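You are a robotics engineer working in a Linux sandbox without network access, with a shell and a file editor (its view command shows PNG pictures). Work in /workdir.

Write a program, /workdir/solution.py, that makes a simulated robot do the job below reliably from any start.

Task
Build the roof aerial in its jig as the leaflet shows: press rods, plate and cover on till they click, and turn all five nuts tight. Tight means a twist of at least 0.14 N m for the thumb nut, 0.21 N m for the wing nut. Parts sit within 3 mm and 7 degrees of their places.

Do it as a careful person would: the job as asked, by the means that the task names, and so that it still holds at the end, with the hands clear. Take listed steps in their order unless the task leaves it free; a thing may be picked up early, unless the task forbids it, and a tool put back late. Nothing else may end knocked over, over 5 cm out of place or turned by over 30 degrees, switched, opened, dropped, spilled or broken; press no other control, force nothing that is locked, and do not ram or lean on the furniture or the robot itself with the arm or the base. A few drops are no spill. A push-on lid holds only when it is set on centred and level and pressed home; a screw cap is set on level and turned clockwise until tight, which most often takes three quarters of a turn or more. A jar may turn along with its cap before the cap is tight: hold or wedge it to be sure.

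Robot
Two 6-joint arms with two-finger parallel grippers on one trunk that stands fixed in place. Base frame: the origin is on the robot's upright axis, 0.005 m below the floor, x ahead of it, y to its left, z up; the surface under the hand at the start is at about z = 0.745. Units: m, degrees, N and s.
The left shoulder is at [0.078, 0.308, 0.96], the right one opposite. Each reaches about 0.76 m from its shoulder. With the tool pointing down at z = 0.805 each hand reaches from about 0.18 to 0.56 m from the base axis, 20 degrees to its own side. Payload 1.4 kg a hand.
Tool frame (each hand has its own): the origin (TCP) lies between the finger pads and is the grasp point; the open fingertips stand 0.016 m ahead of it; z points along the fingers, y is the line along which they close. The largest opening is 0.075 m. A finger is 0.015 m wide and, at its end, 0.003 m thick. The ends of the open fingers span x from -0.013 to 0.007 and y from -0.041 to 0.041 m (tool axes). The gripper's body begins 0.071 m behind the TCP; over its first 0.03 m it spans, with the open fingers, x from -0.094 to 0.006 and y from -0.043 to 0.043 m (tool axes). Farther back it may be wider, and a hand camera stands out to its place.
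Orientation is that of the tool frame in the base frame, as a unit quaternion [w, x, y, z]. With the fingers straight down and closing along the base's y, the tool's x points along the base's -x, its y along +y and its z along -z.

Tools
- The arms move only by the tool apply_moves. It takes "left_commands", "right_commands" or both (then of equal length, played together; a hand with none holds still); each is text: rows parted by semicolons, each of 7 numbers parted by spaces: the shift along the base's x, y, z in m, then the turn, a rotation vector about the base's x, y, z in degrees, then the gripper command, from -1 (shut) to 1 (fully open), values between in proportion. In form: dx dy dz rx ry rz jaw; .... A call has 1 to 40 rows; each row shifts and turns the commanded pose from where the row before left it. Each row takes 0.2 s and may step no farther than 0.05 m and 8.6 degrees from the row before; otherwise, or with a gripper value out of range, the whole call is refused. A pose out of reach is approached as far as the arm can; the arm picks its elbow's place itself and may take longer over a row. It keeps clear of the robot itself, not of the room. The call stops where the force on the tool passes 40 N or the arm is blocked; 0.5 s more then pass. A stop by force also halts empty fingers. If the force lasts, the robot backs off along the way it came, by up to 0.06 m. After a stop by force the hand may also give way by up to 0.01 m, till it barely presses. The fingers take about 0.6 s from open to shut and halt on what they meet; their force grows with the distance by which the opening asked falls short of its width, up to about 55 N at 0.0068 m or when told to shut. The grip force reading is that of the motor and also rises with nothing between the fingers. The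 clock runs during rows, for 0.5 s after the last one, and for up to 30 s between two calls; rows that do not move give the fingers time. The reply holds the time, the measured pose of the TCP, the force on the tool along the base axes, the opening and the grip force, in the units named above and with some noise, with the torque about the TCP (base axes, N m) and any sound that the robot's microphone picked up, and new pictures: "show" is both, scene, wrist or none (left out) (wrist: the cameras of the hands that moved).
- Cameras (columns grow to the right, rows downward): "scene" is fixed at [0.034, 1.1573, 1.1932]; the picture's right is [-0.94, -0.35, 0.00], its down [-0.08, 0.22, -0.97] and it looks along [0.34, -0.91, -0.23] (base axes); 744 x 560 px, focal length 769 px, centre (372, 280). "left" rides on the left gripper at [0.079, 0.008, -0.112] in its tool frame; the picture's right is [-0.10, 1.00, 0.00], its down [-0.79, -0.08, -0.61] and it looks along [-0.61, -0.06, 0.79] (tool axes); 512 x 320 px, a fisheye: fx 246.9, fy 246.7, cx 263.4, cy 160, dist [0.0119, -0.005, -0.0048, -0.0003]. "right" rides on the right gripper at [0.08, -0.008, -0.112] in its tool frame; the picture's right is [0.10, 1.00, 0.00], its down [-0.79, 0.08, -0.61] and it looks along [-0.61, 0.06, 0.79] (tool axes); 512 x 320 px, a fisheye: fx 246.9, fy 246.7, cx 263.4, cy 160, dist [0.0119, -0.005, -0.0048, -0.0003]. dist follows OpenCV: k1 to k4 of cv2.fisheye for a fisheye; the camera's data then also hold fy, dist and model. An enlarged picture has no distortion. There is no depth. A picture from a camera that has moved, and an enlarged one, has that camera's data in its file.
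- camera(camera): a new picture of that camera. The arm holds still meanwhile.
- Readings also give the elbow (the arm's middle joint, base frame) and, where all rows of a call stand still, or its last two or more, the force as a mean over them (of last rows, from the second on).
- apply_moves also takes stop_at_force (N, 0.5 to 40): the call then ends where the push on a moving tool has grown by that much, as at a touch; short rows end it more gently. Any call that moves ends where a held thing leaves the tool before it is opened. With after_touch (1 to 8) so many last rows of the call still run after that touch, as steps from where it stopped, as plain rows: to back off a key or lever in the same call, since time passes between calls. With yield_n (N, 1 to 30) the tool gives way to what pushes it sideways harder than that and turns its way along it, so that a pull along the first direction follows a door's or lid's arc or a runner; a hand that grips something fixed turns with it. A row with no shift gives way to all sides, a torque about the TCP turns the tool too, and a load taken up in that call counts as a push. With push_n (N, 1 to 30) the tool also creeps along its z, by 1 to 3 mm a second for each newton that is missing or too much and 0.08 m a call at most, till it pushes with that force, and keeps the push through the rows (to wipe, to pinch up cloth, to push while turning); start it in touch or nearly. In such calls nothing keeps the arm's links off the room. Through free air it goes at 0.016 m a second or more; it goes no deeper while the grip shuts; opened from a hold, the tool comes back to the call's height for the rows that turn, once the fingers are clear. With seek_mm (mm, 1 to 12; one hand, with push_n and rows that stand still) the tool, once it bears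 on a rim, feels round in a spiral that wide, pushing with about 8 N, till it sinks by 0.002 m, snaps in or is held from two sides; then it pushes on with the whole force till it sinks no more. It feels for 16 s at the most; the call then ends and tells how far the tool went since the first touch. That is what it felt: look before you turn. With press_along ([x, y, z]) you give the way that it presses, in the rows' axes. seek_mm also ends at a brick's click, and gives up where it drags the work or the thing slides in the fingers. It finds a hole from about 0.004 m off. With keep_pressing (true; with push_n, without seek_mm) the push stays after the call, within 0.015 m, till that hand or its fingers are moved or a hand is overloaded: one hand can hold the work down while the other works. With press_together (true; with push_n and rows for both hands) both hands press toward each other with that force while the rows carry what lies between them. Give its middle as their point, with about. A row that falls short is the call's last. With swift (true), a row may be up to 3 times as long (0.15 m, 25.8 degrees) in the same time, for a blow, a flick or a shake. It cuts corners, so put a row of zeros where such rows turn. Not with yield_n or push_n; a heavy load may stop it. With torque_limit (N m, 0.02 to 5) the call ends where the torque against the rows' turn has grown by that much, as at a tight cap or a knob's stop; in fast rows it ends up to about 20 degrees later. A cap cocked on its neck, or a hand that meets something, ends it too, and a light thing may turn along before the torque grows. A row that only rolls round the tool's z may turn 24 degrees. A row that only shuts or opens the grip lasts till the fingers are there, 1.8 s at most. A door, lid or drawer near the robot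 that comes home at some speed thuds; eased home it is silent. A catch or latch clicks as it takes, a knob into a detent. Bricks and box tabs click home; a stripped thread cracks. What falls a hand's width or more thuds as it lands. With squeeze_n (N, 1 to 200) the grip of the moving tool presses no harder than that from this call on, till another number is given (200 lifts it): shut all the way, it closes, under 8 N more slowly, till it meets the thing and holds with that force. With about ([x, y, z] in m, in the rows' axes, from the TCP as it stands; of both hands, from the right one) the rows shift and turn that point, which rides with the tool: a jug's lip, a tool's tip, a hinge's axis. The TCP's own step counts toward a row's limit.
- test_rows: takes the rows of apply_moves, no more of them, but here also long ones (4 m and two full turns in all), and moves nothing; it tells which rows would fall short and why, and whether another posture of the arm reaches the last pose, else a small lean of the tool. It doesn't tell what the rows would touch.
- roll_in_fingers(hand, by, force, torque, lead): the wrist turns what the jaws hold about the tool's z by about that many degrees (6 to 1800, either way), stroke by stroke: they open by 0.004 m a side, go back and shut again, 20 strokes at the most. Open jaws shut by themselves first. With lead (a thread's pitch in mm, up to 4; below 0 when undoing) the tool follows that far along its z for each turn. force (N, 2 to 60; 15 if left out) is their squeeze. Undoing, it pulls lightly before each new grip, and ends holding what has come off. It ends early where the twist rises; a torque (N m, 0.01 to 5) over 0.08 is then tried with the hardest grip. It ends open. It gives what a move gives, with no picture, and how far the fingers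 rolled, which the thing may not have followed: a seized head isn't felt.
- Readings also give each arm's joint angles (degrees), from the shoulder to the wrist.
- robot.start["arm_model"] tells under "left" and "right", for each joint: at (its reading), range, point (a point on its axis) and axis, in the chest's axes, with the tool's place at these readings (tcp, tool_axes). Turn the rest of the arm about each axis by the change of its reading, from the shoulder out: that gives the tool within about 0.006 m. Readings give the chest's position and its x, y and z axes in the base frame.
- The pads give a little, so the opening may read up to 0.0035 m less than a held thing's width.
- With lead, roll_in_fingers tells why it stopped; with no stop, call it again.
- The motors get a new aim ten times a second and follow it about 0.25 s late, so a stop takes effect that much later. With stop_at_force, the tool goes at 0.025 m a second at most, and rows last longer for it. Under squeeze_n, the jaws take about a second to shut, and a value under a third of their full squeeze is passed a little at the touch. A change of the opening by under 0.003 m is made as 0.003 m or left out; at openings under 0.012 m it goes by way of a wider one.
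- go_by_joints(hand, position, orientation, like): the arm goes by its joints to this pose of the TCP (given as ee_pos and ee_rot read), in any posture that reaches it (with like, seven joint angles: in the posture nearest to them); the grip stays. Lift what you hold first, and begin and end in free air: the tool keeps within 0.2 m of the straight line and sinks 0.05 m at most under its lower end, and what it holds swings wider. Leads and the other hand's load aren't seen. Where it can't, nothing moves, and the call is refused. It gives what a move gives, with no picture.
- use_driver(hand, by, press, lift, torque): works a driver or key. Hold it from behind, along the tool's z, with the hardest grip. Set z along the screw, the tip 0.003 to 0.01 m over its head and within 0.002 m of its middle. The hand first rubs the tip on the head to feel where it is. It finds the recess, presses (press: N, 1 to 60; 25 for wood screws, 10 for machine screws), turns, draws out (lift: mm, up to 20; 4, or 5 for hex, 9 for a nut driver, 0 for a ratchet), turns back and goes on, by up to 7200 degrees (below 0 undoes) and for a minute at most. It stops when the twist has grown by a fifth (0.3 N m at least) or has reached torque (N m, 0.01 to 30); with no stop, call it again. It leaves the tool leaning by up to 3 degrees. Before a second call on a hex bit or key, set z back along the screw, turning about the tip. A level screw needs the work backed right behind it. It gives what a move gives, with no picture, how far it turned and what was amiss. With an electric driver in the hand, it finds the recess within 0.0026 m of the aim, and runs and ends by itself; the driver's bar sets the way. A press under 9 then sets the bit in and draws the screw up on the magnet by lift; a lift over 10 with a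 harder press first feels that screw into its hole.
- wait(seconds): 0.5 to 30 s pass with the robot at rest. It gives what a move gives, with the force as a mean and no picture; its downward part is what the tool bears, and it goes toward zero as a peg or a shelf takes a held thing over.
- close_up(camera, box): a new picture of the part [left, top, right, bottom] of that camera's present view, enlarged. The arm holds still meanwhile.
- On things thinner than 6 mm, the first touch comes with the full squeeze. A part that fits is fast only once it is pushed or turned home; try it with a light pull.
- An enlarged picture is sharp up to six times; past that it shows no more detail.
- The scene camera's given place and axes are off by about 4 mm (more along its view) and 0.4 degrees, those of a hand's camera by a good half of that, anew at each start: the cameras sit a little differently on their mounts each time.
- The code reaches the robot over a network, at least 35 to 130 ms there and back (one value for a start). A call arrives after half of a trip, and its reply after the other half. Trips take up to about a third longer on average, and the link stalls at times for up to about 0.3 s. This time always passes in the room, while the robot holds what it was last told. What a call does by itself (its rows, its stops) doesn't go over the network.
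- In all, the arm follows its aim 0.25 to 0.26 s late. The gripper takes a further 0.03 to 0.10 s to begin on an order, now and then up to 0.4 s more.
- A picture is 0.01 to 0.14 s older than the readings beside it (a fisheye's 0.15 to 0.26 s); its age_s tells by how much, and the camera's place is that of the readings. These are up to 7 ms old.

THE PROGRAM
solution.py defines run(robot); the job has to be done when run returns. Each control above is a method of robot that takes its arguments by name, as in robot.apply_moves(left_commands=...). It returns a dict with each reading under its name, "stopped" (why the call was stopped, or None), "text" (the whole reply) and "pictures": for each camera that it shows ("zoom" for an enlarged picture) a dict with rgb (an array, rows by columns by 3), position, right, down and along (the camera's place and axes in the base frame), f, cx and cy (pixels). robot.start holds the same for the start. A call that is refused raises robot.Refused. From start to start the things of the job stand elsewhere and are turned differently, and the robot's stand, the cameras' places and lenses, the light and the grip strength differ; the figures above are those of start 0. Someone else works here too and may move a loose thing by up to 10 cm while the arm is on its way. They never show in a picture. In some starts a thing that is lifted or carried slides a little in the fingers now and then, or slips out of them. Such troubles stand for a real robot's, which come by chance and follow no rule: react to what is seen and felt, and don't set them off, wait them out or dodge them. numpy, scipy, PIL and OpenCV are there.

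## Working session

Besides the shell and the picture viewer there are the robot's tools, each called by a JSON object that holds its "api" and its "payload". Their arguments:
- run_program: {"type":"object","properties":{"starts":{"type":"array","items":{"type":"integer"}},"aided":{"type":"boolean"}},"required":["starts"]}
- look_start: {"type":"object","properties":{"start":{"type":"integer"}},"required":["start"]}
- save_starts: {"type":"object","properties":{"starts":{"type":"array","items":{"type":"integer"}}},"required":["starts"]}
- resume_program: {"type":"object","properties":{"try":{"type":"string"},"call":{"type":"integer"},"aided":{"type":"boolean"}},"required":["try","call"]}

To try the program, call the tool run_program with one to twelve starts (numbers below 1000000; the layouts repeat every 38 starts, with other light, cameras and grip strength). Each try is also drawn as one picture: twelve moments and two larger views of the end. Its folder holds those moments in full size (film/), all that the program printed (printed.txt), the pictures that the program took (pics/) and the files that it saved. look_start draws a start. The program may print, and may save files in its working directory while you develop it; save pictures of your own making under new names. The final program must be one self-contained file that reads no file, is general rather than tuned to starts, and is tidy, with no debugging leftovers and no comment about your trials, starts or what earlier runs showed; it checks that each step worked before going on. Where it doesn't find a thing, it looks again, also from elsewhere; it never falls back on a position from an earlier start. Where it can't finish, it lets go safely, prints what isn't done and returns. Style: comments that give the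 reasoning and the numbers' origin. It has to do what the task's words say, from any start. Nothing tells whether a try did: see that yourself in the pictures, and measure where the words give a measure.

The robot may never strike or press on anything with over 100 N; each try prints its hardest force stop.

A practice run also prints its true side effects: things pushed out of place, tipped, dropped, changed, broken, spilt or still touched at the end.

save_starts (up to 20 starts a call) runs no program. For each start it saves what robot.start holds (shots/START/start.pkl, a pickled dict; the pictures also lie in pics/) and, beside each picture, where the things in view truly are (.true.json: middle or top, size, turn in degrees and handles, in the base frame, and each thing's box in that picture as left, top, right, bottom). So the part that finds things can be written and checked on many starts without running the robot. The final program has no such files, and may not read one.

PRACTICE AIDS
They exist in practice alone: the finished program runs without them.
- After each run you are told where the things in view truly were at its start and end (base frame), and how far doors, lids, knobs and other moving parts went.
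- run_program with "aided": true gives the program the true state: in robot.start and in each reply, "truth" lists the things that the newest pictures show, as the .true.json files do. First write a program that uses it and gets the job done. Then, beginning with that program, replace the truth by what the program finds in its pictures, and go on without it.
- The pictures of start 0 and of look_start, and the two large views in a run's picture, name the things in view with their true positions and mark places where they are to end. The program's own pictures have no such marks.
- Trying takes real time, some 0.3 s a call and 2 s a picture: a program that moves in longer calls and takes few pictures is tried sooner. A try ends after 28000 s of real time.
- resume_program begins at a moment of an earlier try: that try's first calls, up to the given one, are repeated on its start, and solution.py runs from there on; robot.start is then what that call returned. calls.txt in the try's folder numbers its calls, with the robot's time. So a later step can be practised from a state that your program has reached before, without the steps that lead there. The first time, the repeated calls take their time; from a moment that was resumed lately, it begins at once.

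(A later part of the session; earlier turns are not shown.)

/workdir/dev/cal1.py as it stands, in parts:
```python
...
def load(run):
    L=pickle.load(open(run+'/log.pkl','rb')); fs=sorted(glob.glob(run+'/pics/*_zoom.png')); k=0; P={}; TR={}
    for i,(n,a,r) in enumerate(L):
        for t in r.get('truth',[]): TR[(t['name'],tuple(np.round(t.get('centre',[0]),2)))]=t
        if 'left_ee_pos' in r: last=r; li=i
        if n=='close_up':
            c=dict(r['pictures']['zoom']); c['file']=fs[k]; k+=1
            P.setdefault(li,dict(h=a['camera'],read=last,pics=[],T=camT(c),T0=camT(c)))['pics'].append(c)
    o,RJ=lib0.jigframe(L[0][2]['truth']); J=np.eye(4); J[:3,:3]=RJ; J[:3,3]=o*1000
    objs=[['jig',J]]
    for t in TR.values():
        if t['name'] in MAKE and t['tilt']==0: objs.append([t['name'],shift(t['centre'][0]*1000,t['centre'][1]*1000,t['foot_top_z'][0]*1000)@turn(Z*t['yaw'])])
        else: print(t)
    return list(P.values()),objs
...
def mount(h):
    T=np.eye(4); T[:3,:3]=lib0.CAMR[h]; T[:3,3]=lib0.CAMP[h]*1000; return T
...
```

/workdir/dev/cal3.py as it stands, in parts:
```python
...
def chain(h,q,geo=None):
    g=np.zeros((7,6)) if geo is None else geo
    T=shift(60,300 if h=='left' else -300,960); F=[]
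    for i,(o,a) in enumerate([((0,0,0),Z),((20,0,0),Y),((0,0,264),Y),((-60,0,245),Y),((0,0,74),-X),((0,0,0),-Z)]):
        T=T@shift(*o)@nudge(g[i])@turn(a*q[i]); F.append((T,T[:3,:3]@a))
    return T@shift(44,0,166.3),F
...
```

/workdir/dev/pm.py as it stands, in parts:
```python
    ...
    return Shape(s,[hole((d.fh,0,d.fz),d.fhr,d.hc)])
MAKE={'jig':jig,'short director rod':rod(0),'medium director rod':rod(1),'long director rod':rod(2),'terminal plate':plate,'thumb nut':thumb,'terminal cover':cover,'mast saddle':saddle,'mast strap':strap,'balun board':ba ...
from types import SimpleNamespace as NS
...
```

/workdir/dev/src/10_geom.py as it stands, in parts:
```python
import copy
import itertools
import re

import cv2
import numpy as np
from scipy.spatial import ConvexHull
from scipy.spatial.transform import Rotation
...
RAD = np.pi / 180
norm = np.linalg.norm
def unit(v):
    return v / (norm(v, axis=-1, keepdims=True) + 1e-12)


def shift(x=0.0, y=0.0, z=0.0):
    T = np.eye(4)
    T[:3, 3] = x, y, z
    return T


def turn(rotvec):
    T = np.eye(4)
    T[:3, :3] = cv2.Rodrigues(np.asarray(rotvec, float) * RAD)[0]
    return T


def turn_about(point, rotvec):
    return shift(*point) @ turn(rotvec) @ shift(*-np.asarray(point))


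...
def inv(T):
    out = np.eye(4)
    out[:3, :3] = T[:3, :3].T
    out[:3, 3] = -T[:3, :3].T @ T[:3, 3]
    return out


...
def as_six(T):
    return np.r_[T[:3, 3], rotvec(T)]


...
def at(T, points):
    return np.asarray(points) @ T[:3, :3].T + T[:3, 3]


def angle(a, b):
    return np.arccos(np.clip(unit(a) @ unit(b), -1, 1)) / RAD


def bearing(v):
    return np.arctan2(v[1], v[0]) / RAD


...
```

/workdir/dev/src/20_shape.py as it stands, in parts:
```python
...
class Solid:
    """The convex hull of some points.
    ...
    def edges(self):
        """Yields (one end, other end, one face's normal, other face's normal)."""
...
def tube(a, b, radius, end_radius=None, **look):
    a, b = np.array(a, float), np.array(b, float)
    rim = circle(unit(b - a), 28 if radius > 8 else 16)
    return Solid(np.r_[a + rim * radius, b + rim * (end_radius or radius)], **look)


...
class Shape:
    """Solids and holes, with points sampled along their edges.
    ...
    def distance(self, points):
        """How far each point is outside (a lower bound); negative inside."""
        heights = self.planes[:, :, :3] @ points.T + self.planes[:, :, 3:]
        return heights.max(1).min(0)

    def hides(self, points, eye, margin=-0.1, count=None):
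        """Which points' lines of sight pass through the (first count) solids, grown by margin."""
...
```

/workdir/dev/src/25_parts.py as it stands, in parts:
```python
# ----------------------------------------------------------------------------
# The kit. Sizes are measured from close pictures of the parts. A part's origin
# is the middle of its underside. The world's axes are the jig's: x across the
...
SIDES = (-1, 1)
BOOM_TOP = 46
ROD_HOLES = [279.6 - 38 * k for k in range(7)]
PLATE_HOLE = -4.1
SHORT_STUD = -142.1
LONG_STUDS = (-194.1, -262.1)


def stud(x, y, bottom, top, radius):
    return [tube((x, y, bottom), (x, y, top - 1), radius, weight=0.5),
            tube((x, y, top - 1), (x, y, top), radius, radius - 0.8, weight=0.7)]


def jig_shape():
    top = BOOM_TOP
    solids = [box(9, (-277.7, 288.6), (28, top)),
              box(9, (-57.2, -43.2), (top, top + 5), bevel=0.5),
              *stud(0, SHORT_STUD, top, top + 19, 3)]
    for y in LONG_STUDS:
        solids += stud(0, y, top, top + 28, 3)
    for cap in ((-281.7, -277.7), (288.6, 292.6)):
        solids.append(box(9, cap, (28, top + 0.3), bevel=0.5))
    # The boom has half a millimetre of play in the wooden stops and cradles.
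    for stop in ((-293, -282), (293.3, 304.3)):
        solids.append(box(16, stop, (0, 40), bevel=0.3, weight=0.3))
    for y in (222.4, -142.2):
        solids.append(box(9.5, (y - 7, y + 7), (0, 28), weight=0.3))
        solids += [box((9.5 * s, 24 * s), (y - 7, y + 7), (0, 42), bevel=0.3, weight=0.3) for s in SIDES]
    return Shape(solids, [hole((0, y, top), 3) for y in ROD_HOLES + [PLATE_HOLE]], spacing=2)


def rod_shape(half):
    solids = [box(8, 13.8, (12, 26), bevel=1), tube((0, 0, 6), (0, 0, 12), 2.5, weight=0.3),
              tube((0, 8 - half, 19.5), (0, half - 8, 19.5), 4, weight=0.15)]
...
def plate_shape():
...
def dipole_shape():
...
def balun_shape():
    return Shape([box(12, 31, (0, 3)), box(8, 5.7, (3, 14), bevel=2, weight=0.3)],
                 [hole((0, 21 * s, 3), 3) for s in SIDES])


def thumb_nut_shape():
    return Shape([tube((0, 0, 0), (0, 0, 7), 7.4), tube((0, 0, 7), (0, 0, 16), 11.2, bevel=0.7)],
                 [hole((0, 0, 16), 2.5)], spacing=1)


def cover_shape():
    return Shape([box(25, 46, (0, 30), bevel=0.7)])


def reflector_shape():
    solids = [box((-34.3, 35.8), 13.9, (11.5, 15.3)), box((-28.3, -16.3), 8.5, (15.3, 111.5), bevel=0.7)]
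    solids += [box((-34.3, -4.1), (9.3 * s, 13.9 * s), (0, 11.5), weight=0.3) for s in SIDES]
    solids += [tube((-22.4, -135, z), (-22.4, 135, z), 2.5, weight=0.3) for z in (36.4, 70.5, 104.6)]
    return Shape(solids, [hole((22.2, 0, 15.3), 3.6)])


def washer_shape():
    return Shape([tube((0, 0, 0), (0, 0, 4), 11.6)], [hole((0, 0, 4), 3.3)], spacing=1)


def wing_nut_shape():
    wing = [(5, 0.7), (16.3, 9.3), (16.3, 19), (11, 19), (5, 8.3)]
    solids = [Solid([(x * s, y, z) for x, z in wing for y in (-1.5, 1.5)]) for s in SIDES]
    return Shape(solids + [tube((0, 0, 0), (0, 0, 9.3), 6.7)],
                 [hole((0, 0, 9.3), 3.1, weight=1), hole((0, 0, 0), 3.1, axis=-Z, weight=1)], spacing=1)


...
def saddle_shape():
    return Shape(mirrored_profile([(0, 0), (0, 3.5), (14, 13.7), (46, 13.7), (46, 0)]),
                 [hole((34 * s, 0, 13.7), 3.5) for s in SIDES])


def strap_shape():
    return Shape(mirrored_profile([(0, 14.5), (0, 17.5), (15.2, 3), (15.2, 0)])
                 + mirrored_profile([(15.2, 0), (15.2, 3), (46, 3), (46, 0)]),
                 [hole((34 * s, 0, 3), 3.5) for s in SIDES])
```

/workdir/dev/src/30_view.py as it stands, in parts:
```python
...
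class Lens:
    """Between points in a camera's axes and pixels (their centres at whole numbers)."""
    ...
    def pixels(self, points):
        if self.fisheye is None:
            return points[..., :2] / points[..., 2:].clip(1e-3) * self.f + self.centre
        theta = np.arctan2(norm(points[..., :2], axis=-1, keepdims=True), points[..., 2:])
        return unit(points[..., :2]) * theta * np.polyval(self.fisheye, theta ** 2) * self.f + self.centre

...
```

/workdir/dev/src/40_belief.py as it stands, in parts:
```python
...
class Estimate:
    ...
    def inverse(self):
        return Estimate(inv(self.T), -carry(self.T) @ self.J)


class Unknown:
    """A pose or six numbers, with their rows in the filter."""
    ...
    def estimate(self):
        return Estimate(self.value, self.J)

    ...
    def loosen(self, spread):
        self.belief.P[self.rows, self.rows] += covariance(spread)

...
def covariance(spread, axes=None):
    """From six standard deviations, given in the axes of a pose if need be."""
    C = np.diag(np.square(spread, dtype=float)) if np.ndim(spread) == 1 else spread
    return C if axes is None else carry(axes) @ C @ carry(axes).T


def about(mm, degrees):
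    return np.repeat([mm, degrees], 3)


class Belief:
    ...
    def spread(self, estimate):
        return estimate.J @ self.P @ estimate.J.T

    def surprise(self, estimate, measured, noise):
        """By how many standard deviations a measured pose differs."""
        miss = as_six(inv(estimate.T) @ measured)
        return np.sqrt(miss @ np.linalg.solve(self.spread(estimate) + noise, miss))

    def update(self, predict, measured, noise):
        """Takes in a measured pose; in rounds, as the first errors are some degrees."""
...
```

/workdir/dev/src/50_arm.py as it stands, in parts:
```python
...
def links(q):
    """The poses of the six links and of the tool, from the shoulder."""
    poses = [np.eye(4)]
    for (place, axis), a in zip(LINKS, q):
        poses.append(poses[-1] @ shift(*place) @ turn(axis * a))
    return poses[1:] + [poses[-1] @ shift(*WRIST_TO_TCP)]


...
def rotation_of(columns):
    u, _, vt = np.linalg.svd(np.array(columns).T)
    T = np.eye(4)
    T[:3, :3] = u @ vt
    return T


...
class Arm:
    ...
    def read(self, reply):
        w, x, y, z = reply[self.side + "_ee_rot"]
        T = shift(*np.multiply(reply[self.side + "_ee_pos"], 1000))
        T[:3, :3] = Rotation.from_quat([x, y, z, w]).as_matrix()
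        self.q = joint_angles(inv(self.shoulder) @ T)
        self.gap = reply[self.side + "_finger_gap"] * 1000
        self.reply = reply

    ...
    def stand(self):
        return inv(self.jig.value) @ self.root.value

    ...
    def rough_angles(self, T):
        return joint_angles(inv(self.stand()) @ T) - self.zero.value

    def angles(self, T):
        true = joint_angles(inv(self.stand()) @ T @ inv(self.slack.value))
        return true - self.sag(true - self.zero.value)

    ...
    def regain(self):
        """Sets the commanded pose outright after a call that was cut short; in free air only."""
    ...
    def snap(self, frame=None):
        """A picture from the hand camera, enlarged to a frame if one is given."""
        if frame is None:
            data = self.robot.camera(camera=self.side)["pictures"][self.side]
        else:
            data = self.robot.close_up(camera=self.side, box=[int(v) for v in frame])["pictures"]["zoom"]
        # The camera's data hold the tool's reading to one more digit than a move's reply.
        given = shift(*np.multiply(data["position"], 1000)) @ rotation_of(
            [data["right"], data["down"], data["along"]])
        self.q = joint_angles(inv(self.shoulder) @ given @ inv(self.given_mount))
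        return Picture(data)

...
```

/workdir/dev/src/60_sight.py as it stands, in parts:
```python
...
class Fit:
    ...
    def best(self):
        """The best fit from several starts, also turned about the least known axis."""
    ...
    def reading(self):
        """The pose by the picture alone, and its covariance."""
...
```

View /workdir/shots/44/pics/000_scene.png

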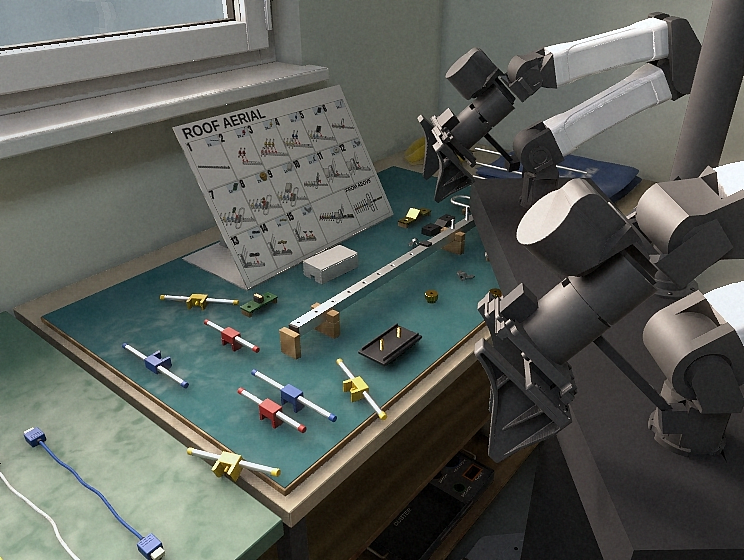

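```bash
cd /workdir/dev; cat > src/55_kinds.py <<'E'
# ----------------------------------------------------------------------------
# The kinds of part: how each can lie, and how it can be gripped
# ----------------------------------------------------------------------------

Grip = namedtuple("Grip", "T width cost fits")


def pinches(centre, across, depths, width, rolls=(0,), pitches=range(-180, 180, 10), cost=0.0, fits=35):
    """Grips that close along across, the fingertips some depth beyond centre.

    They are pitched about the closing line and rolled out of it. Those within
    fits degrees of upright may also put the part in its place.
    """
    centre, across = np.array(centre, float), unit(np.array(across, float))
    side = unit(np.cross(Z, across)) if abs(across[2]) < 0.999 else Y
    for s, depth, roll, pitch in itertools.product(SIDES, depths, rolls, pitches):
        T = shift(*centre) @ rotation_of([s * side, s * across, np.cross(side, across)])
        T = T @ turn(Y * (180 + pitch)) @ turn(X * roll) @ shift(0, 0, depth - FINGERTIP)
        awkward = cost + abs(roll) / 30 + 0.3 * depths.index(depth)
        yield Grip(T, width, awkward, angle(T[:3, 2], -Z) < fits)


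class Kind:
    """rests are the turns from upright in which it can lie; order is its symmetry about z.

    Set down leaning about topple by up to that vector's length, it still comes to stand.
    """

    def __init__(self, name, shape, colour, order, grips, rests=(), topple=None):
        self.name, self.shape, self.colour, self.order = name, shape, colour, order
        self.rests = [self.grounded(turn(r)) for r in [0 * Z, *rests]]
        self.leanings = [] if topple is None else [self.grounded(turn(topple * s)) for s in SIDES]
        self.grips = [g for g in map(self.closed, itertools.chain(*grips)) if g]

    def grounded(self, T):
        return shift(0, 0, -at(T, self.shape.corners)[:, 2].min()) @ T

    def closed(self, grip):
        """The grip centred on what lies between the blades, unless more than was meant does."""
        points = at(inv(grip.T), self.shape.cloud)
        between = points[FINGER.distance(points * [1, 0, 1] + Y) < 0, 1]
        if len(between) and abs(np.ptp(between) - grip.width) < 3.5 and PALM.distance(points).min() > 5:
            return grip._replace(T=grip.T @ shift(0, (between.min() + between.max()) / 2, 0),
                                 width=np.ptp(between))

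    def alike(self, T):
        return [T @ turn(Z * a) for a in range(0, 360, 360 // self.order)]


def level(degrees):
    return np.array([np.cos(degrees * RAD), np.sin(degrees * RAD), 0])


def rod_kind(name, half, colour):
    grips = [pinches((0, 0, 20), X, (5.5, 4), 16),
             pinches((0, 0, 6), Y, (3.5, 1.5), 27.6, cost=0.2, fits=0)]
    for y, a in itertools.product((-26, 26, 17 - half, half - 17), range(0, 360, 10)):
        grips.append(pinches((0, y, 19.5), level(a)[[0, 2, 1]], (4.5,), 8, cost=abs(y) / 100, fits=0,
                             pitches=np.arange(-45, 46, 15) + 180 * (a >= 180)))
    return Kind(name, rod_shape(half), colour, 2, grips, [Y * 90, Y * -90, Y * 180], Y * 12)


def make_kinds():
    rolls = (0, -8, 8, -16, 16, -24, 24)
    kinds = [
        rod_kind("short rod", 60, "red"), rod_kind("medium rod", 68, "yellow"), rod_kind("long rod", 76, "blue"),
        Kind("plate", plate_shape(), "black", 2, [pinches((0, 0, 17), X, (4, 2), 50)]),
        Kind("dipole", dipole_shape(), "white", 1,
             [pinches((23, 24 * s, 6.5), X, (6,), 7) for s in SIDES]),
        Kind("balun", balun_shape(), "green", 2,
             [pinches((0, 0, 9), X, (4.5,), 16), pinches((0, 0, 9), Y, (4.5, 2), 11.4)]),
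        Kind("thumb nut", thumb_nut_shape(), "yellow", 24,
             [pinches((0, 0, 11.5), level(a), (4.5,), 22.4) for a in range(0, 180, 30)]),
        Kind("cover", cover_shape(), "white", 2, [pinches((0, 0, 20), X, (8,), 50, rolls[:5])]),
        Kind("reflector", reflector_shape(), "black", 1,
             [pinches((-22.3, 0, 95), X, (10,), 12), pinches((4, 0, 13.4), Y, (4,), 27.8)]),
        Kind("washer", washer_shape(), "white", 24,
             [pinches((0, 0, 2), level(a), (3, 1.2), 23.2) for a in range(0, 180, 30)]),
        Kind("wing nut", wing_nut_shape(), "grey", 24,
             [pinches((0, 0, 14), X, (4, 2), 32.6), pinches((0, 0, 6), Y, (3.5,), 13.4)],
             [X * 88, X * -88], X * 20),
        Kind("saddle", saddle_shape(), "black", 2,
             [pinches((x, 0, 8), Y, (5, 2), 24, rolls) for x in (-16, 16)]),
        Kind("strap", strap_shape(), "yellow", 2,
             [pinches((x, 0, z), Y, (7, 5), 24, rolls) for x, z in ((0, 12), (-18, 2), (18, 2))]),
    ]
    return {kind.name: kind for kind in kinds}


E
cat > src/65_bench.py <<'E'
# ----------------------------------------------------------------------------
# The bench: what is where, measuring it, and moving about without touching it
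# ----------------------------------------------------------------------------

# The leaflet on its stand behind the jig, the window sill above it, and the wall.
BACKDROP = Shape([Solid([(x, y, z) for x, z in ((192, 0), (316, 265), (400, 0)) for y in (-198, 228)]),
                  box((330, 400), 600, (235, 290)), box((400, 450), 600, (0, 600))], spacing=50)
# The robot's platform and shoulders, in its base frame.
TRUNK = Shape([box((-200, 160), 440, (780, 860))]
              + [tube((60, 300 * s, 860), (60, 300 * s, 1020), 62) for s in SIDES], spacing=50)

# How a loose thing may differ from its last known pose, and a held one from its last hold.
STRAY = [3, 3, 0.2, 0.3, 0.3, 4]
SLIP = [2, 0.7, 2, 2, 5, 2]


class GiveUp(Exception):
    """A step can't be done."""


class Thing:
    def __init__(self, kind, belief):
        self.kind, self.shape = kind, kind.shape
        self.place = Unknown(belief, np.eye(4), about(0, 0))  # in its holder's axes, or the world's
        self.holder = None
        self.known = self.fitted = False

    def pose(self):
        return self.holder.pose() @ self.place.value if self.holder else self.place.value

    def middle(self):
        return at(self.pose(), self.shape.middle)

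    def level_spread(self, spread):
        """A covariance for its pose, from deviations along and about the world's axes."""
        return covariance(spread, inv(self.pose()) @ shift(*self.middle()))


class Bench:
    def __init__(self, robot):
        self.robot = robot
        self.belief = Belief(12 + len(STEPS))
        self.stand = Unknown(self.belief, np.eye(4), about(0, 0))  # the jig in the base frame
        self.arms = [Arm(robot, side, self.belief, self.stand) for side in ("left", "right")]
        self.fisheye = Lens(robot.start["pictures"]["left"])
        self.kinds = make_kinds()
        self.jig = Thing(Kind("jig", jig_shape(), None, 1, []), self.belief)
        self.jig.known = self.jig.fitted = True
        self.parts = [Thing(self.kinds[step.kind], self.belief) for step in STEPS]
        self.rests = np.empty((0, 3))  # the blocks on which thin parts lay

    def standing(self, but=None):
        return [t for t in [self.jig, *self.parts] if t.known and not t.holder and t is not but]

    def cloud(self, but=None):
        return np.concatenate([at(t.pose(), t.shape.cloud) for t in self.standing(but)])

    # --- measuring

    def seen_by(self, arm, thing):
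        """The thing's pose in the axes of the arm's camera."""
        camera = arm.mount.estimate() if thing.holder else arm.camera()
        return camera.inverse() @ thing.place.estimate()

    def sight_test(self, arm, but=None):
        """A function that tells which points, in the camera's axes, nothing hides."""
        camera = arm.pose() @ arm.mount.value
        others = [t for t in self.standing() + [arm.held] if t and t is not but]
        others = [(t.shape, inv(t.pose()) @ camera) for t in others]

        def in_sight(points):
            clear = ~arm.hides(points)
            rays = unit(points)
            for shape, T in others:
                near = norm(np.cross(rays, at(inv(T), shape.middle)), axis=1) < shape.radius + 2
                near = np.flatnonzero(near & clear)
                if len(near):
                    clear[near] = ~shape.hides(at(T, points[near] - rays[near]), T[:3, 3], 0.3)
            return clear

        return in_sight

    def close_up(self, arm, points, margin=8):
        """A picture that takes in these points of the world and a margin (mm) round them."""
        points = at(inv(arm.pose() @ arm.mount.value), points)
        uv = self.fisheye.pixels(points)
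        size = np.ptp(uv, axis=0).max() + 2 * margin * self.fisheye.f[0] / norm(points, axis=1).mean()
        # A frame of 86 pixels is enlarged six times, past which it shows no more.
        half = np.clip(size, 86, 230) // 2
        middle = np.clip((uv.min(0) + uv.max(0)) // 2, half, self.fisheye.size - half)
        return arm.snap([*(middle - half), *(middle + half)])

    def measure(self, arm, picture, thing, least=0.4):
        """Fits a thing to a picture and takes the result in; tells whether it was there."""
        def predict():
            return self.seen_by(arm, thing)

        if thing.holder:
            doubt = covariance(SLIP, inv(thing.place.value) @ shift(0, 0, 10))
        else:
            doubt = thing.level_spread(about(0.7, 0.1) if thing is self.jig else STRAY)
        guess = predict()
        fit = Fit(picture, thing.shape, guess.T, self.belief.spread(guess) + doubt,
                  self.sight_test(arm, thing)).best()
        if fit.score >= least:
            T, noise = fit.reading()
            surprise = self.belief.surprise(guess, T, noise)  #dev
            for share in (0.01, 0.1, 1):
                if self.belief.surprise(guess, T, noise) > 4.5:
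                    if thing is self.jig:
                        arm.slack.loosen(covariance(about(5, 1)) * share)
                    else:
                        thing.place.loosen(doubt * share)
            self.belief.update(predict, T, noise)
        DEV.fit(self, arm, thing, fit, guess, locals().get("surprise"))  #dev
        return fit.score >= least

    def look(self, arm, thing, margin=8):
        picture = self.close_up(arm, at(thing.pose(), thing.shape.corners), margin)
        return self.measure(arm, picture, thing)

    # --- keeping clear

    def reach_cost(self, arm, T):
        """For tool poses: near 0 in the middle of the joints' ranges, infinite at their ends."""
        q = arm.rough_angles(T)
        # The elbow keeps well bent: near straight, a millimetre moves it by degrees.
        room = np.minimum(q - LOWEST, HIGHEST - q) - [5, 5, 17, 2.5, 2.5, 2.5]
        return np.where(room.min(-1) > 0, 0.4 * np.exp(-abs(room) / 8).sum(-1), np.inf)

    def clearance(self, T, gap, cloud, floor=0.0):
        """How far the hand at pose T keeps from the points and the floor.

        Its pose is known to a degree or two, so less counts the farther from the fingertips.
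        """
        tip = Z * FINGERTIP
        hand = hand_points(gap)
        room = (at(T, hand)[:, 2] - floor - 0.03 * (FINGERTIP - hand[:, 2])).min()
        points = at(inv(T), cloud)
        points = points[(abs(points - [0, 0, -90]) < [130, 80, 130]).all(1)]
        for shape, p in ((FINGER, np.c_[points[:, 0], abs(points[:, 1]) - gap / 2, points[:, 2]]),
                         (PALM, points[points[:, 2] < -35])):
            if len(p):
                room = min(room, (shape.distance(p) - 0.03 * abs(p - tip)[:, 2]).min())
        return room

    def elbow_room(self, arm, T, q):
        """How far the arm keeps from the backdrop and its hand from the robot itself."""
        hand = at(T, hand_points(arm.gap))
        poses = [arm.stand() @ link for link in links(q)]
        motor = at(poses[3], [[-45, 0, 74]])
        upper = at(inv(poses[1]), hand)
        upper[:, 2] -= upper[:, 2].clip(0, 264)
        return min(BACKDROP.distance(hand).min() - 4, BACKDROP.distance(motor).min() - 55, motor[0, 2] - 50,
                   TRUNK.distance(at(self.stand.value, hand)).min() - 16, norm(upper, axis=1).min() - 55)

    def way_is_clear(self, arm, stops, cloud):
        """Whether the arm can swing through these joint angles; it may start and end close to things."""
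        ends = [at(arm.pose(q), PALM.corners[::4]) for q in (stops[0], stops[-1])]
        for a, b in zip(stops, stops[1:]):
            count = int(abs(b - a) @ [8, 8, 5, 4, 3, 2] / 25) + 2
            for t in np.arange(1, count + 1) / count:
                q = a + (b - a) * t
                T = arm.pose(q)
                gone = min(norm(at(T, PALM.corners[::4]) - end, axis=1).mean() for end in ends)
                need = min(22, 0.35 * gone - 3)
                if (self.clearance(T, arm.opening if not arm.held else arm.gap, cloud) < need
                        or self.elbow_room(arm, T, q) < need / 2 - 6):
                    return False
                if arm.held:
                    P, shape = T @ arm.held.place.value, arm.held.shape
                    near = cloud[norm(cloud - at(P, shape.middle), axis=1) < shape.radius + need]
                    if min(at(P, shape.corners)[:, 2].min(),
                           shape.distance(at(inv(P), near)).min(initial=99)) < need:
                        return False
        return True

    def travel(self, arm, T):
        """Takes the tool to a pose over everything that stands between."""
        for other in self.arms:
            if other is not arm:
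                self.park(other)
        self.swing(arm, arm.angles(T).clip(LOWEST, HIGHEST))

    def park(self, arm):
        aside = np.array([35 * arm.sign, 0, 92, 78, 0, 0])
        if abs(arm.goal - aside).max() > 5:
            self.swing(arm, aside)

    def swing(self, arm, end):
        def raised(q, height):
            T = arm.pose(q)
            inward = (arm.stand() - T)[:3, 3] * [1, 1, 0]
            lift = Z + unit(inward) * np.clip((norm(inward) - 330) / 500, -0.3, 0.5)
            return arm.angles(shift(*lift * max(height - T[2, 3], 0)) @ T).clip(LOWEST + [3, 3, 17, 3, 3, 3],
                                                                                HIGHEST - 3)

        cloud = self.cloud()
        cloud = cloud[::2]
        for _ in range(3):
            arm.regain()
            start = arm.goal
            ways = [[end]]
            for height in (100, 130, 160, 200, 250, 300):
                a, b = raised(start, height), raised(end, height)
                ways += [[raised((start + end) / 2, height), end], [a, b, end],
                         [a, raised((a + b) / 2, height + 20), b, end]]
            way = next((w for w in ways if self.way_is_clear(arm, [start, *w], cloud)), None)
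            DEV.say("swing", arm.side, way and [w is way for w in ways].index(True))  #dev
            if way is None:
                raise GiveUp("no clear way for the arm")
            if arm.swing(*[q for q, last in zip(way, [start, *way]) if abs(q - last).max() > 0.01]):
                return
        raise GiveUp("the arm is stopped on its way")


@functools.lru_cache(64)
def hand_points(gap):
    finger = FINGER.corners + Y * gap / 2
    return np.concatenate([finger, finger * [1, -1, 1], PALM.corners])


E
cat > src/70_plan.py <<'E'
# ----------------------------------------------------------------------------
# Choosing arms and grips. A part that lies on its side or too far off is first
# set down on the mat, once or twice, till one grip suits both it and its seat.
# ----------------------------------------------------------------------------

STANDOFF = 38  # mm short of a grip, from where the camera sees the part past the fingers
Move = namedtuple("Move", "arm grip target final")


class Planner:
    def __init__(self, bench, thing, seats=()):
        self.bench, self.thing, self.seats = bench, thing, list(seats)
        self.cloud = bench.cloud(but=thing)
        self.grips = list(thing.kind.grips)
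        if thing.holder:
            T = inv(thing.place.value)
            self.grips.append(Grip(T, thing.holder.gap + 1, 0, angle(T[:3, 2], -Z) < 40))

    def opening(self, arm, P, grip):
        """How wide to open round the part at pose P, and a cost for how tight it is there."""
        bench, T = self.bench, P @ grip.T
        corners = at(P, self.thing.shape.corners)
        # Past the mat's edge a part lies lower, and so may the fingers.
        floor = min(0, at(P, self.thing.shape.middle)[2] - 8) if corners[:, 2].min() < -2 else 0
        cloud = self.cloud[norm(self.cloud - T[:3, 3], axis=1) < 230]
        back = T @ shift(0, 0, -STANDOFF)
        if all(bench.elbow_room(arm, W, arm.rough_angles(W)) > 0 for W in (T, back)):
            shut = bench.clearance(T, grip.width, cloud, floor)
            if shut > 0 and bench.clearance(back, grip.width + 14, cloud, floor) > 3:
                for side, cost in ((7, 0), (4.5, 0.15), (3, 0.5)):
                    room = min(shut, bench.clearance(T, grip.width + 2 * side, cloud, floor))
                    if room > (0 if side == 3 else min(shut - 0.3, 1.5)):
                        return grip.width + 2 * side, cost + 0.5 * np.exp(-room / 1.5)
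        return grip.width + 6, np.inf

    def costs(self, poses, allowed=True):
        """By pose of the part, arm and grip: how awkward it is for the arm alone."""
        grips = np.array([g.T for g in self.grips])
        own = np.array([g.cost for g in self.grips])
        table = np.full((len(poses), 2, len(grips)), np.inf, np.float32)
        hands = np.array([at(g.T, hand_points(round(g.width) + 5)) for g in self.grips])
        above = {}
        for row, P in zip(table, poses):
            key = tuple(P[2].round(3))
            if key not in above:
                floor = min(0, at(P, self.thing.shape.corners)[:, 2].min())
                above[key] = np.flatnonzero(((hands @ P[2, :3]).min(1) + P[2, 3] > floor) & allowed)
            T = P @ grips[above[key]]
            lean = np.arccos(-T[:, 2, 2].clip(-1, 1)) / RAD
            for cells, arm in zip(row, self.bench.arms):
                cells[above[key]] = (0.5 + own[above[key]] / 2 + (lean / 55) ** 2 + lean / 200
                                     + np.maximum(self.bench.reach_cost(arm, T),
                                                  self.bench.reach_cost(arm, shift(0, 0, STANDOFF) @ T)))
        return table.reshape(len(poses), -1)

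    def spots(self):
        """Poses in which the part may be let go on the mat, and for each the one it then takes."""
        bench, kind = self.bench, self.thing.kind
        taken = KDTree(np.r_[self.cloud, bench.rests][:, :2])

        def free(points):
            return np.minimum(taken.query(points[:, :2])[0], (MAT - abs(points[:, :2])).min(1) + 10)

        grid = np.array([(x, y, 0.0) for x in range(-150, 151, 10) for y in range(-430, 431, 10)])
        spots = []
        for arm in bench.arms:
            reach = norm((grid - arm.stand()[:3, 3])[:, :2], axis=1)
            merit = free(grid).clip(None, 70) - 0.15 * (abs(reach - 370) - 50).clip(0)
            for _ in range(5):
                spots.append(grid[merit.argmax()])
                merit[norm(grid - spots[-1], axis=1) < 70] = -np.inf
        poses, becomes = [], []
        for spot, yaw in itertools.product(np.unique(spots, axis=0), range(0, 360, 30)):
            for k, rest in enumerate(kind.rests):
                ground = shift(*spot) @ turn(Z * yaw) @ shift(*-at(rest, kind.shape.middle) * [1, 1, 0])
                if free(at(ground @ rest, kind.shape.cloud[::5])).min() > 16:
                    for lying in [rest] + kind.leanings * (k == 0):
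                        becomes.append(len(poses) if lying is rest else becomes[-1])
                        poses.append(ground @ lying)
        return poses, becomes

    def route(self, spots=(), becomes=()):
        """The cost and the first move of the cheapest way to a seat.

        Nearness to other things is slow to check, so that is done only along the way
        that looks cheapest, till one stands up to it.
        """
        thing, count = self.thing, len(self.grips)
        poses = [thing.pose(), *self.seats, *spots]
        first = 1 + len(self.seats)
        table = np.vstack([self.costs(poses[:1]), self.costs(self.seats, np.array([g.fits for g in self.grips]))]
                          + ([self.costs(spots)] if spots else []))
        becomes = np.r_[np.arange(first), np.array(becomes, int) + first]
        table[becomes != np.arange(len(poses))] += 0.25
        checked = np.zeros(table.shape, bool)
        if thing.holder:
            table[0], checked[0] = np.inf, True
            table[0, (self.bench.arms.index(thing.holder) + 1) * count - 1] = 0
        useful = np.flatnonzero(np.isfinite(table[1:]).any(0))
        if not len(useful):
            return np.inf, None
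        table, checked = table[:, useful], checked[:, useful]

        def hold(column):
            side, index = divmod(useful[column], count)
            return self.bench.arms[side], self.grips[index]

        for _ in range(2000):
            # togo[k]: the cost from each pose to a seat in at most k moves.
            togo, held = [np.where((np.arange(len(poses)) < first) & (np.arange(len(poses)) > 0), 0, np.inf)], []
            for _ in range(4 if spots else 1):
                open_rows = np.isfinite(togo[-1][becomes])
                held.append((table[open_rows] + togo[-1][becomes][open_rows, None].astype(np.float32)).min(0))
                togo.append(np.minimum(togo[-1], (table + held[-1]).min(1)))
                cost, togo[-1][0] = togo[-1][0], np.inf
            if not np.isfinite(cost):
                break
            row, cells = 0, []
            for after, carrying in zip(togo[-2::-1], held[::-1]):
                columns = np.argsort(table[row] + carrying)[:4]
                cells += [(row, c) for c in columns[::-1]]
                row = (table[:, columns[0]] + after[becomes]).argmin()
                cells.append((row, columns[0]))
                if row < first:
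                    break
                row = becomes[row]
            if all(checked[cell] for cell in cells):
                row, column = cells[min(4, len(useful))]
                return cost, Move(*hold(column), poses[row], row < first)
            for row, column in cells:
                if not checked[row, column] and np.isfinite(table[row, column]):
                    arm, grip = hold(column)
                    table[row, column] += self.opening(arm, poses[row], grip)[1]
                checked[row, column] = True
        return np.inf, None

    def next_move(self):
        cost, move = self.route()
        # Two moves cost about 3 at the least.
        if cost > 3.5:
            cost, move = self.route(*self.spots())
        DEV.plan(self, cost, move)  #dev
        return move


E
python3 - <<'E'
s=open('src/25_parts.py').read()
s=s.replace('''LONG_STUDS = (-194.1, -262.1)
''','''LONG_STUDS = (-194.1, -262.1)
MAT = np.array([175, 455])  # the mat reaches at least this far from the jig's middle

# The leaflet's steps. seat is the part's place, entry how far above that it first
# meets a stud or the boom, and finish what makes it fast.
Step = namedtuple("Step", "kind seat entry finish")


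def step(kind, x, y, height, yaw, entry, finish=None):
    return Step(kind, shift(x, y, BOOM_TOP + height) @ turn(Z * yaw), entry, finish)


STEPS = [
    *(step(size + " rod", 0, y, -12, 90, 12, "press")
      for size, y in zip(["short"] * 2 + ["medium"] * 3 + ["long"] * 2, ROD_HOLES)),
    step("plate", 0, PLATE_HOLE, -12, 90, 12, "press"),
    step("dipole", 0, PLATE_HOLE - 23.5, 5, -90, 17),
    step("balun", 0, PLATE_HOLE, 8, 90, 14),
    *(step("thumb nut", x, PLATE_HOLE, 11, 0, 11, "screw") for x in (21, -21)),
    step("cover", 0, PLATE_HOLE, 5, 90, 22, "press"),
    step("reflector", 0, SHORT_STUD + 22.2, -11.5, -90, 19),
    step("washer", 0, SHORT_STUD, 4, 0, 15),
    step("wing nut", 0, SHORT_STUD, 8, 0, 11, "screw"),
    step("saddle", 0, np.mean(LONG_STUDS), 0, 90, 28),
    step("strap", 0, np.mean(LONG_STUDS), 14, 90, 14),
    *(step("wing nut", 0, y, 17, 0, 11, "screw") for y in LONG_STUDS),
]
''')
open('src/25_parts.py','w').write(s)
s=open('src/10_geom.py').read()
s=s.replace('import itertools\nimport re\n','import functools\nimport itertools\nimport re\nfrom collections import namedtuple\n').replace('import ConvexHull','import ConvexHull, KDTree')
open('src/10_geom.py','w').write(s)
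E
cat > devtools.py <<'E'
# appended to development builds only
import os,sys,time,pickle
np.set_printoptions(suppress=True,linewidth=200,precision=1)
class DEV:
    out=sys.stdout; n=0; calls=0; t=0; t0=time.time(); draw=True; dir='.'
    @staticmethod
    def say(*a): print('[%d %.0fs w%.0f]'%(DEV.calls,DEV.t,time.time()-DEV.t0),*[round(float(x),2) if isinstance(x,(float,np.floating)) else x for x in a],file=DEV.out,flush=True)
    @staticmethod
    def show(fit,tag):
        DEV.n+=1
        if not DEV.draw: return
        im=np.ascontiguousarray(fit.picture.rgb[...,::-1]).astype(np.uint8)
        for T,c in((fit.guess,(0,160,255)),(fit.T,(255,0,255))):
            f=copy.copy(fit); f.T=T
            for u in np.round(fit.picture.pixels(at(T,f.edges()[0]))).astype(int)[::2 if c[0]==0 else 1]: im[u[1]:u[1]+2,u[0]:u[0]+2]=c
        cv2.imwrite(DEV.dir+'/f%04d_%03d_%s.jpg'%(DEV.calls,DEV.n,tag.replace(' ','')),im)
    @staticmethod
    def fit(bench,arm,thing,fit,guess,surprise):
        DEV.show(fit,thing.kind.name)
        W=thing.pose(); c=shift(*(thing.shape.middle if thing is not bench.jig else (0,arm.pose()[1,3],46))); d=as_six(inv(guess.T@c)@fit.T@c)
        DEV.say('  fit',DEV.n,arm.side[0],thing.kind.name,'held' if thing.holder else '','sc',fit.score,'len',round(fit.length),'d',W[:3,:3]@d[:3],W[:3,:3]@d[3:],'sur',surprise)
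    @staticmethod
    def plan(p,cost,m):
        if not m: return DEV.say('plan',p.thing.kind.name,'NONE',as_six(p.thing.pose()))
        P=p.thing.pose()
        DEV.say('plan',p.thing.kind.name,cost,m.arm.side,'final' if m.final else 'via',P[:3,3],'->',m.target[:3,3],'up %.0f %.0f'%(angle(P[:3,2],Z),angle(m.target[:3,2],Z)),'w',m.grip.width,'tip',at(m.grip.T,Z*16),'lean %.0f %.0f'%(angle((P@m.grip.T)[:3,2],-Z),angle((m.target@m.grip.T)[:3,2],-Z)))
class Spy:
    def __init__(s,r): s.r=r; s.start=r.start; s.Refused=r.Refused; s.log=[]; s.truth=r.start.get('truth',[])
    def __getattr__(s,n):
        def f(**k):
            r=getattr(s.r,n)(**k); DEV.calls+=1; DEV.t=r.get('time_s',DEV.t); s.truth=r.get('truth',s.truth)
            odd=[l for l in r['text'].split('\n') if not re.match(r'(left|right)(_| joints)|chest|time_s',l)] if n not in('camera','close_up') else []
            if odd: DEV.say('  !!',n,odd)
            return r
        return f
def truth_jig(truth):
    g=lambda n:[t for t in truth if t['name']==n][0]
    bal,dip=g('balun board'),g('dipole loop'); d=np.subtract(bal['centre'],dip['centre'])
    J=turn(Z*(bearing(d)-bearing([136,582.6]))); J[:3,3]=np.multiply(dip['centre'],1000)-at(J,[0,-342.6,0]); J[2,3]=bal['foot_top_z'][0]*1000-10
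    return J
NAMES={'short director rod':'short rod','medium director rod':'medium rod','long director rod':'long rod','terminal plate':'plate','terminal cover':'cover','dipole loop':'dipole','balun board':'balun','thumb nut':'thumb nut','reflector grid':'reflector','nylon washer':'washer','mast saddle':'saddle','mast strap':'strap','wing nut':'wing nut'}
def truth_poses(kinds,truth,J):
    for t in truth:
        if t['name'] in NAMES:
            k=kinds[NAMES[t['name']]]
            yield k,inv(J)@shift(*np.multiply(t['centre'],1000))@turn(Z*t['yaw'])@turn(Y*t['tilt'])@shift(*-k.shape.middle)
E
cat > build.py <<'E'
import glob,sys,re
def source(dev=True):
    s=''.join(open(f).read() for f in sorted(glob.glob('/workdir/dev/src/*.py')))
    if dev: return s+open('/workdir/dev/devtools.py').read()
    return ''.join(l for l in s.splitlines(True) if not l.rstrip().endswith('#dev')).rstrip()+'\n'
if __name__=='__main__':
    s=source(False) if sys.argv[1]=='final' else source()+open('/workdir/dev/'+sys.argv[1]).read()
    compile(s,'s','exec'); open('/workdir/solution.py','w').write(s); print(len(s.splitlines()),'lines')
E
cat > off.py <<'E'
import os
os.environ['OPENBLAS_NUM_THREADS']='1'
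import build,glob,json
open('/tmp/dev_%d.py'%os.getpid(),'w').write(build.source())
exec(compile(build.source(),'/tmp/dev_%d.py'%os.getpid(),'exec'))
from types import SimpleNamespace as NS
_k=[]
_mk=make_kinds
def make_kinds():
    if not _k: _k.append(_mk())
    return _k[0]
def offline(s,cls=None):
    st=pickle.load(open(f'/workdir/shots/{s}/start.pkl','rb'))
    tr=list({(t['name'],tuple(t['centre'])):t for f in glob.glob(f'/workdir/shots/{s}/pics/*.true.json') for t in json.load(open(f))['things']}.values())
    b=(cls or Bench)(NS(start=st)); J=truth_jig(tr); b.stand.value=J
    for k,T in truth_poses(b.kinds,tr,J):
        t=next(t for t in b.parts if t.kind is k and not t.known); t.known=True; t.place.value=k.grounded(T) if abs(at(T,k.shape.corners)[:,2].min())<1.5 else T
    return b
E
cat > tplan.py <<'E'
from off import *
t=time.time(); print({k.name:(len(k.grips),sum(g.fits for g in k.grips),len(k.shape.cloud)) for k in make_kinds().values()},time.time()-t)
for s in map(int,sys.argv[1:]):
    b=offline(s); print('START',s,b.stand.value[:3,3]); rng=np.random.default_rng(s)
    for t,p in zip([t for t in b.parts if t.kind.name=='wing nut'],[(47,-100),(-48,-58),(-150,-243)]):
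        t.known=True; t.place.value=shift(*p,0)@turn(Z*rng.uniform(0,360))@t.kind.rests[1]
    for st in STEPS:
        c=[t for t in b.parts if t.kind.name==st.kind and t.known and not t.fitted]
        if not c: continue
        t=min(c,key=lambda t:-t.pose()[2,2])
        for k in range(5):
            m=Planner(b,t,t.kind.alike(shift(0,0,st.entry if st.finish=='screw' else 0 if st.finish else 3)@st.seat)).next_move()
            if not m or m.final: break
            R=m.target.copy(); tilt=angle(R[:3,2],Z)
            t.place.value=t.kind.grounded(turn_about(R[:3,3],unit(np.cross(R[:3,2],Z))*tilt)@R) if tilt<30 else R
        t.place.value=st.seat; t.fitted=True
E
python3 tplan.py 0
```

```text
{'short rod': (1657, np.int64(28), 829), 'medium rod': (1692, np.int64(28), 889), 'long rod': (1688, np.int64(28), 929), 'plate': (144, np.int64(28), 1612), 'dipole': (0, 0, 1559), 'balun': (36, np.int64(30), 469), 'thumb nut': (432, np.int64(84), 567), 'cover': (94, np.int64(34), 1852), 'reflector': (66, np.int64(16), 2785), 'washer': (864, np.int64(168), 308), 'wing nut': (216, np.int64(42), 401), 'saddle': (811, np.int64(287), 837), 'strap': (1586, np.int64(472), 570)} 3.8847408294677734
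START 0 [ 486.5 -135.1  757. ]
[0 0s w4] plan short rod 1.4 left final [-83.7 415.6   0. ] -> [  0.  279.6  34. ] up 0 0 w 16.0 tip [-0.   1.  14.6] lean 10 10
[0 0s w5] plan short rod NONE [204.7 298.1   8.   25.4  87.4 -25.4]
[0 0s w5] plan medium rod 1.54 left final [-84.  339.5   0. ] -> [  0.  203.6  34. ] up 0 0 w 16.0 tip [-0.   1.  14.6] lean 10 10
[0 0s w5] plan medium rod 1.9 left final [ 86.  377.2   0. ] -> [  0.  165.6  34. ] up 0 0 w 16.0 tip [-0.   1.9 14.8] lean 20 20
[0 0s w5] plan medium rod 6.52 left via [  3.  466.2   8. ] -> [-110.   -10.     1.7] up 90 12 w 7.88 tip [ 4.3 27.2 18.7] lean 18 69
[0 0s w6] plan medium rod 1.88 right final [-110.  -10.    0.] -> [  0.  127.6  34. ] up 0 0 w 16.0 tip [-0.   1.9 14.8] lean 20 20
[0 0s w6] plan long rod 2.45 left final [-83.3 377.6   0. ] -> [ 0.  89.6 34. ] up 0 0 w 16.0 tip [-0.   2.8 15.2] lean 30 30
[0 0s w6] plan long rod 2.62 left final [ 86.6 415.3   0. ] -> [ 0.  51.6 34. ] up 0 0 w 16.0 tip [-0.   2.8 15.2] lean 30 30
[0 0s w6] plan plate 2.67 right final [-140.5  266.8    0. ] -> [ 0.  -4.1 34. ] up 0 0 w 50.0 tip [ 0.   1.  15.3] lean 30 30Traceback (most recent call last):
  File "/workdir/dev/tplan.py", line 12, in <module>
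    m=Planner(b,t,t.kind.alike(shift(0,0,st.entry if st.finish=='screw' else 0 if st.finish else 3)@st.seat)).next_move()
  File "/tmp/dev_3020.py", line 1424, in next_move
    cost, move = self.route()
                 ~~~~~~~~~~^^
  File "/tmp/dev_3020.py", line 1377, in route
    table = np.vstack([self.costs(poses[:1]), self.costs(self.seats, np.array([g.fits for g in self.grips]))]
                       ~~~~~~~~~~^^^^^^^^^^^
  File "/tmp/dev_3020.py", line 1333, in costs
    above[key] = np.flatnonzero(((hands @ P[2, :3]).min(1) + P[2, 3] > floor) & allowed)
                                  ~~~~~~^~~~~~~~~~
ValueError: matmul: Input operand 1 has a mismatch in its core dimension 0, with gufunc signature (n?,k),(k,m?)->(n?,m?) (size 3 is different from 0)
```

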